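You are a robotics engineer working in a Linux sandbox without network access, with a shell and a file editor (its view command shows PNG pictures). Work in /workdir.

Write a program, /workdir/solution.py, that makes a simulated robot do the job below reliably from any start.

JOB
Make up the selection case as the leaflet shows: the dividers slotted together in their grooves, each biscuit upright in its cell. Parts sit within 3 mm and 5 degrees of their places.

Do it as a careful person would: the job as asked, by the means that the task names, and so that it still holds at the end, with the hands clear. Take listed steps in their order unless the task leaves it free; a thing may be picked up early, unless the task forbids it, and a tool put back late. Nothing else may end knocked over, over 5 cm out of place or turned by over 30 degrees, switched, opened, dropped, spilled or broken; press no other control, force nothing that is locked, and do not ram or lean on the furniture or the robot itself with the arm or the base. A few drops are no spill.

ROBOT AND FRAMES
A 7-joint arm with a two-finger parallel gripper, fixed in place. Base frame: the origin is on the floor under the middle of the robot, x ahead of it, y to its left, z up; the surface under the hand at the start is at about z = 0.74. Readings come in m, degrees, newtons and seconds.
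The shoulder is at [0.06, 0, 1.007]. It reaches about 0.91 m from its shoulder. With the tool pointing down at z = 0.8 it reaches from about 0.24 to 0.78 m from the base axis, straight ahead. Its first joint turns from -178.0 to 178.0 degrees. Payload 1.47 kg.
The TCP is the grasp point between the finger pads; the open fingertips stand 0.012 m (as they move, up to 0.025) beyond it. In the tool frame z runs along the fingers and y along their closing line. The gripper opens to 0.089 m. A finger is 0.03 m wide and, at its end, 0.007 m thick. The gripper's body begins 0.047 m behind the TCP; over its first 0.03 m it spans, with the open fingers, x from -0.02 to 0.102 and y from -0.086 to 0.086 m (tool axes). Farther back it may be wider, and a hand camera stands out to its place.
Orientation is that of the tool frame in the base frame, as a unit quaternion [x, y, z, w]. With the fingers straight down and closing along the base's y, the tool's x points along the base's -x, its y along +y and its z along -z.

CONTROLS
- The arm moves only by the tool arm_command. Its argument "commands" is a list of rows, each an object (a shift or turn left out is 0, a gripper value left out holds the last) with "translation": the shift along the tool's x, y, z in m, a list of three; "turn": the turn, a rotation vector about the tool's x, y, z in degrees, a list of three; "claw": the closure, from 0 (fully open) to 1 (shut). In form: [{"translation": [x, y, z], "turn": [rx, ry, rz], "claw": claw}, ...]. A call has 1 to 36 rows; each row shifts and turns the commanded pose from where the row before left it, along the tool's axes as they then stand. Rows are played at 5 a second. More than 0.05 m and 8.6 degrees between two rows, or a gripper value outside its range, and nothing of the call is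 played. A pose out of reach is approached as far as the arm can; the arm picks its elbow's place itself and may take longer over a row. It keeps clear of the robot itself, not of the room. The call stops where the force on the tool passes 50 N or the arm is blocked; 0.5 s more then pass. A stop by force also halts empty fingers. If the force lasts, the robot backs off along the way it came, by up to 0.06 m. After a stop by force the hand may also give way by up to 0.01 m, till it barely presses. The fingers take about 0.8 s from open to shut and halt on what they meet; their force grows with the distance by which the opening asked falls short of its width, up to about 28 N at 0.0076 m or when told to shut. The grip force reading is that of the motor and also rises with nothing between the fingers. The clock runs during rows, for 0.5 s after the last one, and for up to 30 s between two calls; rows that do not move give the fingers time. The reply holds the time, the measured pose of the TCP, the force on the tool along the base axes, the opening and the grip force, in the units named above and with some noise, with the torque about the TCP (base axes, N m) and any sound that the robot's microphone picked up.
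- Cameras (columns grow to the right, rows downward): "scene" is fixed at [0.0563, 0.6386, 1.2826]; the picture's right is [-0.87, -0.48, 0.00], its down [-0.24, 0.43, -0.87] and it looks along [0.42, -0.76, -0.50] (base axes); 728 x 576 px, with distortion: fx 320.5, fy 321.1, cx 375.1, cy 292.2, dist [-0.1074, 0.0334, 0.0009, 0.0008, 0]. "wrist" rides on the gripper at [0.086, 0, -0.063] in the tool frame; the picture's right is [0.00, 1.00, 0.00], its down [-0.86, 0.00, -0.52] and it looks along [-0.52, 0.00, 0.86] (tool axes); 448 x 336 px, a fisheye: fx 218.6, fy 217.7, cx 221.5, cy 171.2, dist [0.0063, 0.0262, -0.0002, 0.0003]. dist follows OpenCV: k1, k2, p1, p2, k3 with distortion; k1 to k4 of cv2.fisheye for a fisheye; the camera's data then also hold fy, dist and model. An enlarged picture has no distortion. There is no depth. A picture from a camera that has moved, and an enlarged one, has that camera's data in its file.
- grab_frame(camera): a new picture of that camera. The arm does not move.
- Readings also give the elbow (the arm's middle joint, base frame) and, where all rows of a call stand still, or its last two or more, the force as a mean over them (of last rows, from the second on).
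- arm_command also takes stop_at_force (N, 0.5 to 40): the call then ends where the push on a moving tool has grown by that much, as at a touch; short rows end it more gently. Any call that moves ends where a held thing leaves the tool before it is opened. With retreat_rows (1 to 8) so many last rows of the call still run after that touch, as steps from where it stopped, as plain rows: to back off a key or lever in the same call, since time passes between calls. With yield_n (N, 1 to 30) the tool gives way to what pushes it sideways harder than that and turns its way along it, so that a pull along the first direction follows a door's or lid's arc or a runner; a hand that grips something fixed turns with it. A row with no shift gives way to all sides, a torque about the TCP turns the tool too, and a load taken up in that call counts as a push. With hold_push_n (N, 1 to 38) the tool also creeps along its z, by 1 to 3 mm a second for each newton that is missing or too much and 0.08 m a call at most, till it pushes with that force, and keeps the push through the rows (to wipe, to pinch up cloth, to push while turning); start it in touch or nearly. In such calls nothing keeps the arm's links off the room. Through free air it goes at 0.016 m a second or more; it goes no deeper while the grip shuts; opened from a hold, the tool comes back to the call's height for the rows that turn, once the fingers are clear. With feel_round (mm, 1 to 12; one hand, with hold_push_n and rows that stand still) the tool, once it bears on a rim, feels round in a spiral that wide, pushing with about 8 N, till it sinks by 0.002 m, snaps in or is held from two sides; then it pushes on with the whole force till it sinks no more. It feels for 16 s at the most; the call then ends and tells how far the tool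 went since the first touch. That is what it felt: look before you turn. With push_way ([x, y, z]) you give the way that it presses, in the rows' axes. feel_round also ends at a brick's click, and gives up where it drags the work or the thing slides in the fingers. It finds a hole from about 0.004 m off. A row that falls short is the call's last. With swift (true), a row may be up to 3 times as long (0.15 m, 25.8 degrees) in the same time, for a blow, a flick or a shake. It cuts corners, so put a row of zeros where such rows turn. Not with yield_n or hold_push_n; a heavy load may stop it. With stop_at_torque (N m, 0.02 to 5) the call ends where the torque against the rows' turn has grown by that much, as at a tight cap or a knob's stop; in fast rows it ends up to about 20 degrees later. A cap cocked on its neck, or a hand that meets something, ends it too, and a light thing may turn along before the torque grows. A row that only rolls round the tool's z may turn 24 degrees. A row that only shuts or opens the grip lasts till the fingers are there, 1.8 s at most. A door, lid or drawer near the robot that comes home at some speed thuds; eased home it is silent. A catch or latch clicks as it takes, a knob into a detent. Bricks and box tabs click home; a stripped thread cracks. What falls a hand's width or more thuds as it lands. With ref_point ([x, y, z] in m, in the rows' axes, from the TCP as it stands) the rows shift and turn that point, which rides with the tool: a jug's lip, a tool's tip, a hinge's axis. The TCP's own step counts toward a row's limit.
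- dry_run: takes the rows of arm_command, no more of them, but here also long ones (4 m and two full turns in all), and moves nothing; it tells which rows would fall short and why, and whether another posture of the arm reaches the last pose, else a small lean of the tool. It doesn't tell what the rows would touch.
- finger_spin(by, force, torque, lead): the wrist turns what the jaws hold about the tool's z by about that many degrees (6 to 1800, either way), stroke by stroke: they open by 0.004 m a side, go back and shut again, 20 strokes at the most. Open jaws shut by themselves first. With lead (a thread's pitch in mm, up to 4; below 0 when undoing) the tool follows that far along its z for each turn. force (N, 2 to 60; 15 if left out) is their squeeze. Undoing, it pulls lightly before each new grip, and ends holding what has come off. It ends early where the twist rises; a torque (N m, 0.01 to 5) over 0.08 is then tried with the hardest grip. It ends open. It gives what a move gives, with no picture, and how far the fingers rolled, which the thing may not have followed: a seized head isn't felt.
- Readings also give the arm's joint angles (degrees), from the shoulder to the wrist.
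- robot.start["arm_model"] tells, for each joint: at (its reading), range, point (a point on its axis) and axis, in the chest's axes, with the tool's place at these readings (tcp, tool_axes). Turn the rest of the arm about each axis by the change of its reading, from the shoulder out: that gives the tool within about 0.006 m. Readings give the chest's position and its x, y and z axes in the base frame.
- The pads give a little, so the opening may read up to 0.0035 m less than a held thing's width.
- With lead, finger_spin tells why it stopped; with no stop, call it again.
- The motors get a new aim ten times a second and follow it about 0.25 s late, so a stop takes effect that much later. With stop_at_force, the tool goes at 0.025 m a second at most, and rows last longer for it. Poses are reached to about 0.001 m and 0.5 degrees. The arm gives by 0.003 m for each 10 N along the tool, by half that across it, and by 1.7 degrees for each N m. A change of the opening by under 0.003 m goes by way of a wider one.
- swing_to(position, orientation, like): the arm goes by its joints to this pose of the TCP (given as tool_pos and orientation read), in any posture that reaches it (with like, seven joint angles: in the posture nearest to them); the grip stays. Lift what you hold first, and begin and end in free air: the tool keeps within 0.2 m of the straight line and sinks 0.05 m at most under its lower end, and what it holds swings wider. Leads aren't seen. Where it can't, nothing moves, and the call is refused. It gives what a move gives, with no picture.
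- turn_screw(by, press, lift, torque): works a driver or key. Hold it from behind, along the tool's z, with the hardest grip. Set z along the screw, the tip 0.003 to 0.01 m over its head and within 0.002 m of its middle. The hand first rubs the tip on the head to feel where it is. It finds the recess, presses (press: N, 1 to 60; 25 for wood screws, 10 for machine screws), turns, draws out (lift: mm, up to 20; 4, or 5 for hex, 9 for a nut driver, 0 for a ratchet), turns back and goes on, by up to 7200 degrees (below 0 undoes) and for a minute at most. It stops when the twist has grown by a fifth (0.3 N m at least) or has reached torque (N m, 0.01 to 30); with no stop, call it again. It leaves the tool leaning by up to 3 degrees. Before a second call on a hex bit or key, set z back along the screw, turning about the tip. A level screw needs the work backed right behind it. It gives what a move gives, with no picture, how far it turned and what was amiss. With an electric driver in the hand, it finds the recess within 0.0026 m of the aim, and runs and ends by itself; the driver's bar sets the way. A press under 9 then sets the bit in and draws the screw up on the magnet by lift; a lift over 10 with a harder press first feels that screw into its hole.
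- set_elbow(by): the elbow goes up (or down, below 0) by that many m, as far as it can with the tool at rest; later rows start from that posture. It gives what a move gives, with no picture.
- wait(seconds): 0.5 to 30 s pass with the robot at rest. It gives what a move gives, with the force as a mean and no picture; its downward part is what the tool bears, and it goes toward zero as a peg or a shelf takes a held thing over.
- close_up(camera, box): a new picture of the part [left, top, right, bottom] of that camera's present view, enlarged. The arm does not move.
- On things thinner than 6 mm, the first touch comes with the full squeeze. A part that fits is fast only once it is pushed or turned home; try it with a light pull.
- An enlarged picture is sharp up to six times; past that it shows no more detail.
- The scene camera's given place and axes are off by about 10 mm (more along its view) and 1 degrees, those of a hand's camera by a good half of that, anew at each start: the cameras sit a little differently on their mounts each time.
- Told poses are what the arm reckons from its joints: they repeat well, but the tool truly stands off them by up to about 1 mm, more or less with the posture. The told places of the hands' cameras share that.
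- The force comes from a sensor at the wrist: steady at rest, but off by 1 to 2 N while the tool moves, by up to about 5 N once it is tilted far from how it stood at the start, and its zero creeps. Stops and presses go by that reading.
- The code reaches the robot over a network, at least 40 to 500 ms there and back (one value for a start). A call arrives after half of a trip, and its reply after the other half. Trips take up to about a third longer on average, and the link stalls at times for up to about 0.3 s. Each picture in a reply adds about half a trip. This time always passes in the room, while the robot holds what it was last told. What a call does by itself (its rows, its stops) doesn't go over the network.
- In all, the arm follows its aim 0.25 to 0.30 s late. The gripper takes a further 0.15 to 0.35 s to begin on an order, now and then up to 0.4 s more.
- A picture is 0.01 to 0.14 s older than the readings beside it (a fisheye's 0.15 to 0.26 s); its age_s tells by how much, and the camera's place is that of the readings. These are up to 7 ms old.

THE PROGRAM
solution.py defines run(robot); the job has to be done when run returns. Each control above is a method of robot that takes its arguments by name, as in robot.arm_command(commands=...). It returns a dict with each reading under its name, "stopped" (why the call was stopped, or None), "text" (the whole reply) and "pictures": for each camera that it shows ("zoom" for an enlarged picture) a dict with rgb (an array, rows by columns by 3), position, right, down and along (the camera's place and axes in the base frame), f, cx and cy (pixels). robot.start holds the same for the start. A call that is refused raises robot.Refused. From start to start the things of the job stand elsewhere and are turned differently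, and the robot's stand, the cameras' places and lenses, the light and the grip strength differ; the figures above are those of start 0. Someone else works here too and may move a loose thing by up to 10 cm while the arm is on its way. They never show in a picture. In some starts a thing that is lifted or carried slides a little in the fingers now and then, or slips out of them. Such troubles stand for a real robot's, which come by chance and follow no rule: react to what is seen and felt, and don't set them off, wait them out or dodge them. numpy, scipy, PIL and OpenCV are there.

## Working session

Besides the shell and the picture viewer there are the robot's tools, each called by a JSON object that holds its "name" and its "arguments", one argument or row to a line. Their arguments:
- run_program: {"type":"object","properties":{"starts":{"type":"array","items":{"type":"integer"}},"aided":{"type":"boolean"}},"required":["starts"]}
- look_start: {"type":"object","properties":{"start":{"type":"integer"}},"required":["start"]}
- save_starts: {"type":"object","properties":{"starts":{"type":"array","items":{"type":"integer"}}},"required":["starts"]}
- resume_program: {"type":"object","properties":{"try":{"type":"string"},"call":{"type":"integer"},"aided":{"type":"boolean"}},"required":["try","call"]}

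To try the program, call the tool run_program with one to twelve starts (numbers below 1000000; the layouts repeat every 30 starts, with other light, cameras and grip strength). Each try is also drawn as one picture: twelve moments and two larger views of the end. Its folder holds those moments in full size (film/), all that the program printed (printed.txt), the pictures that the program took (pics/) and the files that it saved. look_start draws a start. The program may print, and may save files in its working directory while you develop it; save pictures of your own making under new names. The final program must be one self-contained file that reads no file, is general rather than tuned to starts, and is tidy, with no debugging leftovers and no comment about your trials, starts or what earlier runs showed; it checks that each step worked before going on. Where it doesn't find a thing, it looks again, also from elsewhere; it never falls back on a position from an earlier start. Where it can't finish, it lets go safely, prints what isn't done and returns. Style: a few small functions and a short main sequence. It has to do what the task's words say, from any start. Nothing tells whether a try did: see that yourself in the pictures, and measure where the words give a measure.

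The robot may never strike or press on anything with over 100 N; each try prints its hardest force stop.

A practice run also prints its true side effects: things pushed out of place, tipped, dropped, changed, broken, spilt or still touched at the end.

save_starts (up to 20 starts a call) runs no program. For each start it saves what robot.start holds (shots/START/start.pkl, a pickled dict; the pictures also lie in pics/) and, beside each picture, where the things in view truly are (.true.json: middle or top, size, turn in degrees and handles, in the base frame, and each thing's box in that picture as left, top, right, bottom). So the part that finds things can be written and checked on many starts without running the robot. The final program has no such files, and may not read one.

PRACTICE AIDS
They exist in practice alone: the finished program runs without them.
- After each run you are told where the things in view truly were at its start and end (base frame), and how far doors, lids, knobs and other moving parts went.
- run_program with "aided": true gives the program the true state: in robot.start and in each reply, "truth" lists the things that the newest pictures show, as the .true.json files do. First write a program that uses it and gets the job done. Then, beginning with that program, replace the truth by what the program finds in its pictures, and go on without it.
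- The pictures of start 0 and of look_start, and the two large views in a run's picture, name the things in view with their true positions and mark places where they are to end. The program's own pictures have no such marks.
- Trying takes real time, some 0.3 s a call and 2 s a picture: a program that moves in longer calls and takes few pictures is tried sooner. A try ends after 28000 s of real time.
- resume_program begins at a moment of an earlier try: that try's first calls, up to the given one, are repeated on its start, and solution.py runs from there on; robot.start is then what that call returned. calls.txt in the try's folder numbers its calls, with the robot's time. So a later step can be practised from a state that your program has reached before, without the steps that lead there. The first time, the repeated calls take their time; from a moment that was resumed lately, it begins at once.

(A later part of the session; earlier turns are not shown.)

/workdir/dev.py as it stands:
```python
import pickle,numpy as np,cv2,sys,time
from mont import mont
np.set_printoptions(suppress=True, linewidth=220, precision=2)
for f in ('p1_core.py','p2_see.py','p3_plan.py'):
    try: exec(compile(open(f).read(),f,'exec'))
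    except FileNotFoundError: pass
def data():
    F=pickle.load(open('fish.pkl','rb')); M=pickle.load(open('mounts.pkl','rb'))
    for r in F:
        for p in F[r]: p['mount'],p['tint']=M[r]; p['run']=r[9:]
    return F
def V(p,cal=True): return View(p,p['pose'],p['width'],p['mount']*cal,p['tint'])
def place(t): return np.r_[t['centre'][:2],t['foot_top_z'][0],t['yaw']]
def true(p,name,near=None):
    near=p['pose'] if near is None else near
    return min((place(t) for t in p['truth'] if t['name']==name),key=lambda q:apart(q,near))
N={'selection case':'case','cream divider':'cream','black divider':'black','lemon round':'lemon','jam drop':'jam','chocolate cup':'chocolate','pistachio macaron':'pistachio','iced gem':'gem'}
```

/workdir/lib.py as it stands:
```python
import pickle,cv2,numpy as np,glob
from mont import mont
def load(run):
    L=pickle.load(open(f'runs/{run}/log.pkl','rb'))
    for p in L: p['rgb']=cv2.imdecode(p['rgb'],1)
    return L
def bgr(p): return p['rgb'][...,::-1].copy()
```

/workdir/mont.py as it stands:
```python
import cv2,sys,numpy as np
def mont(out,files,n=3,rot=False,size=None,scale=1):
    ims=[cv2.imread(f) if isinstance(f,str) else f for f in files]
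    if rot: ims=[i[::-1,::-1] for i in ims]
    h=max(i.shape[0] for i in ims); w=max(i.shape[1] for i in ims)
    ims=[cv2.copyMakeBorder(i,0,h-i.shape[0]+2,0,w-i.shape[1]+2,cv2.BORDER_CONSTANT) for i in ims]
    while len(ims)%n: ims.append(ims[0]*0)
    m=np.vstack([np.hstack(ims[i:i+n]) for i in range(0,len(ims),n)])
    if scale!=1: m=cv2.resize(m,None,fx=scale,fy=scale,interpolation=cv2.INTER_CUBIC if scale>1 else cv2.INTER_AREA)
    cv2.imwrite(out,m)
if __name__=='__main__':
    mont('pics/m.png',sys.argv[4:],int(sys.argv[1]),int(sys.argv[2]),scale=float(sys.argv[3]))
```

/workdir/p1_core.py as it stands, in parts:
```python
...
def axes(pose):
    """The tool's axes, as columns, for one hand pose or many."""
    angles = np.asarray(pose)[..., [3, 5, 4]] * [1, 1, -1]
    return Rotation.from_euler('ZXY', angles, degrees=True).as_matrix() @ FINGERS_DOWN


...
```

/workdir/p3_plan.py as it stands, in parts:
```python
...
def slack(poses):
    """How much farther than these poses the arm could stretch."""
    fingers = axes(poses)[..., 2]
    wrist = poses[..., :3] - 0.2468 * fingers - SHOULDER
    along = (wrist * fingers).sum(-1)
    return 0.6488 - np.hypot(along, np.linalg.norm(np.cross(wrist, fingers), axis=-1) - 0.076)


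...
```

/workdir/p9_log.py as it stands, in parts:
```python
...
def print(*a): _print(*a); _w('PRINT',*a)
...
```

```bash
cd /workdir && cat > t_bias5.py <<'E'
from dev import *
from lib import load,bgr
def fit(L):
    A=np.concatenate([np.c_[axes(p['pose']),np.eye(3)] for p in L]); y=np.concatenate([p['position']-p['pose'][:3] for p in L])
    x=np.linalg.lstsq(A,y,rcond=None)[0]
    R=[Rotation.from_matrix(axes(p['pose']).T@np.stack([p[k] for k in ('right','down','along')],1)) for p in L]
    M=Rotation.concatenate(R).mean(); d=np.array([(M.inv()*r).as_rotvec(degrees=True) for r in R])
    return (x*1e3).round(2),((A@x-y).reshape(-1,3).std(0)*1e3).round(2),d.std(0)
print(*fit(load('011_start32')))
F=data()
for r in F: print(r,*fit(F[r]))
E
python3 t_bias5.py
```

```text
[ 86.23  -0.03 -63.27  -0.37  -0.63   1.14] [0.18 0.14 0.19] [0.05 0.05 0.05]
010_start0 [ 86.16  -0.03 -62.82   0.58   0.36   1.56] [0.18 0.16 0.14] [0.05 0.04 0.05]
010_start1 [ 86.16  -0.04 -62.99  -0.37  -0.36   0.98] [0.17 0.18 0.18] [0.06 0.07 0.06]
010_start2 [ 86.26   0.05 -63.44   0.64  -0.18   0.75] [0.17 0.18 0.19] [0.05 0.04 0.05]
010_start3 [ 86.26   0.02 -63.51  -0.06   0.64   0.52] [0.18 0.16 0.16] [0.05 0.06 0.05]
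007_start34 [ 86.16  -0.01 -63.44  -0.64  -0.06   0.74] [0.14 0.18 0.14] [0.06 0.05 0.05]
010_start5 [ 86.22  -0.05 -62.82   0.31   0.35   1.11] [0.18 0.18 0.2 ] [0.08 0.09 0.05]
010_start6 [ 86.16  -0.02 -62.74  -0.13   0.42   1.19] [0.25 0.12 0.23] [0.04 0.04 0.04]
010_start7 [ 87.2    0.   -61.93   0.48  -0.34   1.55] [0.12 0.18 0.19] [0.06 0.04 0.05]
010_start8 [ 86.15   0.03 -62.64   0.2    0.64   1.7 ] [0.18 0.15 0.18] [0.1  0.13 0.08]
010_start9 [ 86.2   -0.01 -63.66  -0.34   0.37   0.3 ] [0.17 0.18 0.15] [0.06 0.05 0.05]
008_start10 [ 86.22   0.02 -63.22   0.05  -0.77   1.18] [0.17 0.17 0.2 ] [0.07 0.06 0.06]
008_start11 [ 86.19   0.03 -63.1    0.5   -0.12   0.9 ] [0.21 0.15 0.14] [0.07 0.07 0.06]
010_start13 [ 86.18  -0.09 -63.03   0.4   -0.02   0.94] [0.16 0.18 0.21] [0.13 0.09 0.06]
008_start14 [ 86.23   0.   -63.24  -0.44  -0.57   1.12] [0.17 0.23 0.24] [0.05 0.04 0.05]
010_start15 [ 86.16  -0.02 -63.21  -0.62  -0.35   1.16] [0.11 0.15 0.18] [0.07 0.05 0.05]
008_start16 [ 86.16  -0.05 -63.38  -0.21  -0.67   0.86] [0.19 0.15 0.18] [0.05 0.07 0.05]
010_start17 [ 86.2   -0.02 -63.38  -0.6   -0.31   0.82] [0.16 0.17 0.18] [0.12 0.06 0.05]
008_start18 [ 86.23  -0.01 -63.68  -0.54  -0.07   0.31] [0.16 0.17 0.22] [0.05 0.06 0.05]
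008_start19 [ 86.22  -0.08 -62.84   0.52  -0.     1.33] [0.16 0.18 0.2 ] [0.05 0.06 0.04]
```

```bash
cd /workdir && sed -n '/^def job/,$p' scoop_test.py | cut -c1-330; cut -c1-200 runs/009_start34/trace.txt | head -50; cat > t_x.py <<'E'
from dev import *
from lib import load,bgr
L=load('009_start34')
print([(i,p['tag'],p['rgb'].shape[1]) for i,p in enumerate(L)])
E
python3 t_x.py
```

```text
def job(a, robot):
    a.last = robot.swing_to(position=[0.5, -0.1, 1.02], orientation=Rot.from_matrix(rot([0, 0, 0, 90, 0, 0])).as_quat().tolist(), like=[-12, 0, 0, 105, 0, 70, -102])
    a.truth = robot.start['truth']; C = a.near('selection case', a.pose); t = a.near('cream divider', np.zeros(2))
    sc = robot.start['pictures']['scene']
    def side(h=40):
        d = a.pose[:3] - sc['position']; u = sc['cx'] + sc['f'] * (d @ sc['right']) / (d @ sc['along']); v = sc['cy'] + sc['f'] * (d @ sc['down']) / (d @ sc['along']) - 10
        p = robot.close_up(camera='scene', box=[int(u - h), int(v - h), int(u + h), int(v + h)])['pictures']['zoom']
        a.log.append(dict(p, rgb=cv2.imencode('.png', p['rgb'])[1], tag='side', pose=a.pose, width=a.last['gripper_width']))
    for w in (0.056, 0.03): a.move(np.array([0.4, 0.1, 1.0, -58, 0, 0]), width=w); a.grip(w); side()
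    g = at(np.r_[t['centre'][:2], 0.766], 0.016, t['yaw']); a.travel(g + 0.04 * UP, width=0.026); a.move(g); a.grip(0)
    g = np.array([0.38, 0.25, 0.782, -90, 0, 20]); a.travel(g); a.grip(0.06); a.move(g + 0.08 * UP); a.look('flat'); t = a.near('cream divider', g); print(t)
    for beta, depth in ((40, 0.012), (35, 0.012), (45, 0.010)):
        g = at(np.r_[t['centre'][:2], 0.7405], 0.0247, wrap(t['yaw'] + 90, 180) - 90); a.travel(g + 0.03 * UP, width=0.036); a.move(g - 0.002 * UP, step=0.003, stop_at_force=3); print(a.pose)
        a.move(a.pose + 0.001 * UP); print('edge', a.grip(0.018))
        p = at(np.r_[C['centre'][:2], 0.77], 0.0247, C['yaw']); a.travel(p + 0.02 * UP); a.look('edge'); print(a.inhand('cream divider'))
        a.move(p - 0.003 * UP, step=0.003, stop_at_force=3); print(a.pose - p); a.grip(0.036); a.move(p + 0.03 * UP); a.look('bridge'); t = a.near('cream divider', p); print(t)
        h = C['yaw']; n = unit(h + 90); edge = np.array(t['centre']) - 0.012 * n - [0, 0, 0.002]
        nrm = np.cos(np.radians(beta)) * n + [0, 0, np.sin(np.radians(beta))]
        w = 0.03
        g = at(edge + (w / 2 - 0.003) * nrm, 0.0245 - depth, h, 0, beta); z = np.r_[rot(g)[:, 2], 0, 0, 0]; print(z)
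        a.move(g - 0.04 * z + 0.02 * UP, g - 0.03 * z, width=w); print(a.last['joint angles'], a.pose - g + 0.03 * z); print(a.move(g, step=0.003, stop_at_force=4), a.pose - g); side(); a.look('scoop0')
        up = np.array(t['centre']) + 0.012 * n - 0.024 * z[:3] - [0, 0, 0.002]
        g2 = at(up + (w / 2) * nrm, 0.0245 - depth, h, 0, beta); g3 = at(up + 0.002 * nrm, 0.0245 - depth, h, 0, beta)
        d = rot(g).T @ (g3 - g)[:3] / 8
        a.last = robot.arm_command(commands=[{'translation': d.tolist()}] * 8 + [{}] * 2); side(); a.look('scoop1'); print(a.inhand('cream divider'))
        print('scoop', a.grip(0), a.last['ft_force']); side()
        a.move(a.pose + 0.03 * UP); a.move(p + 0.04 * UP); a.look('scooped'); print(a.inhand('cream divider'), a.last['joint angles'])
        g = np.array([0.38, 0.25, 0.785, -90, 0, 20]); a.travel(g); a.grip(0.06); a.move(g + 0.08 * UP); a.look('flat'); t = a.near('cream divider', g); print(t)
    a.truth = robot.start['truth']
    for name in ('jam drop', 'iced gem', 'pistachio macaron', 'lemon round'):
        t = a.near(name, np.zeros(2)); g = at(np.r_[t['centre'][:2], t['foot_top_z'][0] + 0.013], 0.0237, -60, 5); a.travel(g + 0.04 * UP, width=0.056); a.move(g)
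        print(name, [a.grip(w) for w in (0.038, 0, 0.046, 0.038, 0.056)])
{'name': 'cream divider', 'centre': [0.389, 0.251, 0.752], 'size': [0.189, 0.004, 0.024], 'yaw': -90.0, 'tilt': 0, 'foot_top_z': [0.74, 0.764]}
[  0.3891   0.2514   0.7645 -90.1623  -0.0814   0.243 ]
edge (0.018, 0.0)
(array([-238.9,   22.7,   54.2]), 'tilt', 0, 'yaw', 29, 0.018, 0.2)
[ 0.0004 -0.0008 -0.0026 -0.1092  0.0013  0.162 ]
{'name': 'cream divider', 'centre': [0.557, 0.324, 0.76], 'size': [0.189, 0.004, 0.024], 'yaw': -60.0, 'tilt': 0, 'foot_top_z': [0.748, 0.772]}
[ 0.6427  0.0112 -0.766   0.      0.      0.    ]
[95.8, 44.6, -49.4, 127.8, 46.0, -2.9, 105.2] [ 0.0001  0.      0.0001 -0.1864 -0.1355 -0.0261]
True [-0.0023 -0.0003  0.0052 -0.2142  0.0269 -0.0547]
(array([-0. ,  9.6, 33.7]), 'tilt', 3, 'yaw', 29, 0.03, 0.1)
scoop (0.0, 17.9) [0.1, 0.2, -0.1]
(array([-240.7,   15.4,   74.5]), 'tilt', 0, 'yaw', 28, 0.0, 18.4) [56.4, 31.7, -52.4, 111.9, 32.1, 51.7, 76.5]
{'name': 'cream divider', 'centre': [0.382, 0.253, 0.742], 'size': [0.189, 0.004, 0.024], 'yaw': -90.0, 'tilt': 90, 'foot_top_z': [0.74, 0.744]}
[  0.3823   0.2532   0.7645 -89.8379  -0.0002  -0.1621]
edge (0.024, 23.0)
(array([ 0.9,  0.2, 23.3]), 'tilt', 90, 'yaw', 0, 0.024, 23.1)
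[ 0.0001 -0.0002  0.001   0.1345  0.1621 -0.0016]
{'name': 'cream divider', 'centre': [0.583, 0.084, 0.772], 'size': [0.189, 0.004, 0.024], 'yaw': -89.0, 'tilt': 90, 'foot_top_z': [0.77, 0.774]}
[ 0.5735  0.01   -0.8192  0.      0.      0.    ]
[104.2, -91.1, -91.4, 141.5, -124.1, 75.8, 158.9] [ 0.0003 -0.0003 -0.0001 -0.0158 -0.1133  0.1536]
None [ 0.0007 -0.0005  0.0001 -0.1112 -0.1447 -0.0252]
(array([-0.6,  5.9, 31.6]), 'tilt', 90, 'yaw', 0, 0.03, 0.1)
scoop (0.0, 18.5) [0.0, 0.1, -0.3]
(array([ 1.3, -8.5, 63.5]), 'tilt', 90, 'yaw', 0, 0.0, 18.5) [126.6, -87.1, -81.2, 106.6, -84.7, 97.5, 142.7]
{'name': 'cream divider', 'centre': [0.564, 0.326, 0.76], 'size': [0.189, 0.004, 0.024], 'yaw': -61.0, 'tilt': 0, 'foot_top_z': [0.748, 0.772]}
[  0.5647   0.3261   0.7727 -61.0822  -0.       0.    ]
edge (0.018, 0.0)
(array([ 0.8, -8.3, 43.2]), 'tilt', 90, 'yaw', 0, 0.018, 0.1)
[ 0.0002 -0.0005  0.0043  0.1347  0.0834  0.2423]
{'name': 'cream divider', 'centre': [0.594, 0.084, 0.772], 'size': [0.189, 0.004, 0.024], 'yaw': -89.0, 'tilt': 90, 'foot_top_z': [0.77, 0.774]}
[ 0.707   0.0123 -0.7071  0.      0.      0.    ]
[2.5, 22.8, 16.8, 149.0, 26.9, -38.8, 76.0] [-0.0004 -0.0005  0.0007  0.1555  0.0381 -0.1783]
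None [ 0.0004 -0.0005 -0.0004  0.1555  0.0381 -0.1783]
(array([-0.6,  6.4, 28.2]), 'tilt', 80, 'yaw', 0, 0.03, 0.0)
scoop (0.004, 21.4) [0.1, -0.2, -0.2]
(array([-1.8, -1.3, 33.5]), 'tilt', 8, 'yaw', -1, 0.004, 21.8) [58.2, 32.9, -54.6, 111.7, 33.7, 52.7, 75.9]
{'name': 'cream divider', 'centre': [0.387, 0.251, 0.742], 'size': [0.189, 0.004, 0.024], 'yaw': -90.0, 'tilt': 90, 'foot_top_z': [0.74, 0.744]}
jam drop [(0.04, 5.8), (0.0393, 21.5), (0.046, 0.0), (0.0395, 5.5), (0.056, 0.1)]
iced gem [(0.0405, 5.4), (0.0395, 20.6), (0.046, 0.1), (0.04, 4.9), (0.056, 0.1)]
pistachio macaron [(0.0405, 7.0), (0.0395, 21.7), (0.0465, 0.0), (0.0405, 6.1), (0.0555, 0.1)]
lemon round [(0.0405, 4.8), (0.0393, 19.7), (0.0455, 0.1), (0.04, 3.3), (0.0565, 0.0)]
[(0, 'side', 728), (1, 'side', 728), (2, 'flat', 448), (3, 'edge', 448), (4, 'bridge', 448), (5, 'side', 728), (6, 'scoop0', 448), (7, 'side', 728), (8, 'scoop1', 448), (9, 'side', 728), (10, 'scooped', 448), (11, 'flat', 448), (12, 'edge', 448), (13, 'bridge', 448), (14, 'side', 728), (15, 'scoop0', 448), (16, 'side', 728), (17, 'scoop1', 448), (18, 'side', 728), (19, 'scooped', 448), (20, 'flat', 448), (21, 'edge', 448), (22, 'bridge', 448), (23, 'side', 728), (24, 'scoop0', 448), (25, 'side', 728), (26, 'scoop1', 448), (27, 'side', 728), (28, 'scooped', 448), (29, 'flat', 448)]
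```

```bash
cd /workdir && cat > t_x.py <<'E'
from dev import *
from lib import load,bgr
L=load('009_start34'); K=[p for p in load('008_start16') if p['tag']=='lost']
ims=[cv2.resize(bgr(L[i]),(448,336)) for i in (11,13,22,23,25,27)]+[bgr(K[0]),bgr(L[28]),bgr(L[24])]
mont('pics/m.png',ims,3)
E
python3 t_x.py
```

```text
(no output)
```

View /workdir/pics/m.png

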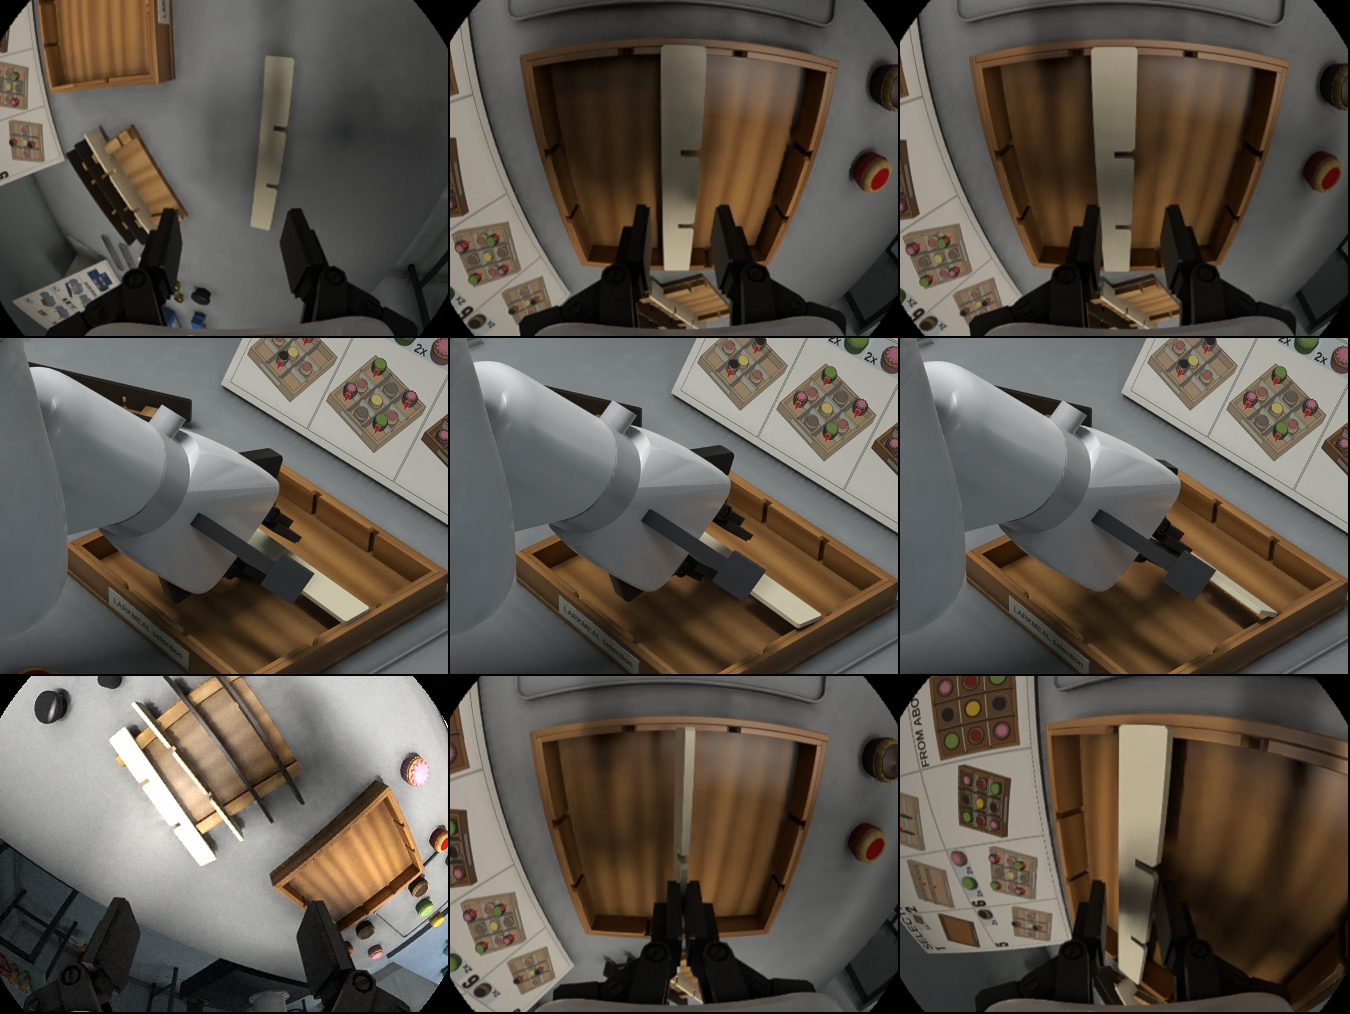

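```bash
cd /workdir && mkdir -p old && cp p1_core.py p2_see.py p3_plan.py p4_job.py p9_log.py old/
python3 - <<'E'
import pickle,glob,numpy as np
from dev import *
s=pickle.load(open(glob.glob('shots/*/start.pkl')[0],'rb')); m=s['arm_model']
print([j['range'] for j in m['joints']] if 'joints' in m else m)
for x in (0.5,0.55,0.59,0.65,0.73):
    P=np.array([[x,0.08,0.783,-90,0,45],[x,0.08,0.783,0,0,45],[x,0.08,0.783,0,0,-45],[x,0.2,0.783,0,0,45],[x-0.25,0,0.8,0,0,0]])
    print(x,(0.6488-slack(P)).round(3))
lay=pickle.load(open('lay.pkl','rb')); print(type(lay), str(list(lay.items())[0] if isinstance(lay,dict) else lay[0])[:500])
E
```

```text
{'at': [74.75, -33.33, -38.12, 119.27, -19.95, 88.19, -137.92], 'range': [[-175.0, 175.0], [-116.0, 118.0], [-175.0, 175.0], [-3.0, 181.0], [-175.0, 175.0], [-95.0, 178.0], [-175.0, 175.0]], 'point': [[0.06, 0.0, 0.0], [0.06, 0.0, 0.0], [0.0176, -0.1553, 0.2448], [0.058, -0.1306, 0.2675], [0.3311, 0.0812, 0.3296], [0.3311, 0.0812, 0.3296], [0.3876, 0.1321, 0.2327]], 'axis': [[0.0, 0.0, 1.0], [-0.9648, 0.2631, 0.0], [-0.1446, -0.5302, 0.8355], [-0.6234, 0.7045, 0.3392], [0.741, 0.6707, -0.0313], [-0.6711, 0.7414, -0.002], [0.0015, -0.0013, -1.0]], 'slides': [False, False, False, False, False, False, False], 'tcp': [0.3878, 0.1319, 0.0829], 'tool_axes': [[-1.0, -0.0013, -0.0015], [-0.0013, 1.0, -0.0013], [0.0015, -0.0013, -1.0]]}
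0.5 [0.24 0.38 0.44 0.37 0.12]
0.55 [0.29 0.43 0.48 0.42 0.17]
0.59 [0.33 0.47 0.52 0.46 0.21]
0.65 [0.38 0.52 0.57 0.52 0.27]
0.73 [0.46 0.6  0.64 0.6  0.35]
<class 'dict'> ('010_start0', (array([0.78, 0.12, 0.74, 0.  ]), array([ 0.64,  0.06,  0.74, -9.  ]), [{'name': 'selection case', 'centre': [0.597, 0.047, 0.755], 'size': [0.2, 0.2, 0.03], 'yaw': -98.0, 'tilt': 0, 'foot_top_z': [0.74, 0.77]}, {'name': 'cream divider', 'centre': [0.568, 0.287, 0.76], 'size': [0.189, 0.004, 0.024], 'yaw': -66.0, 'tilt': 0, 'foot_top_z': [0.748, 0.772]}, {'name': 'cream divider', 'centre': [0.605, 0.303, 0.76], 'size': [0.189, 0.004, 0.024], 'yaw': -66.0, 'tilt': 0, 'foot_top_z': 
```

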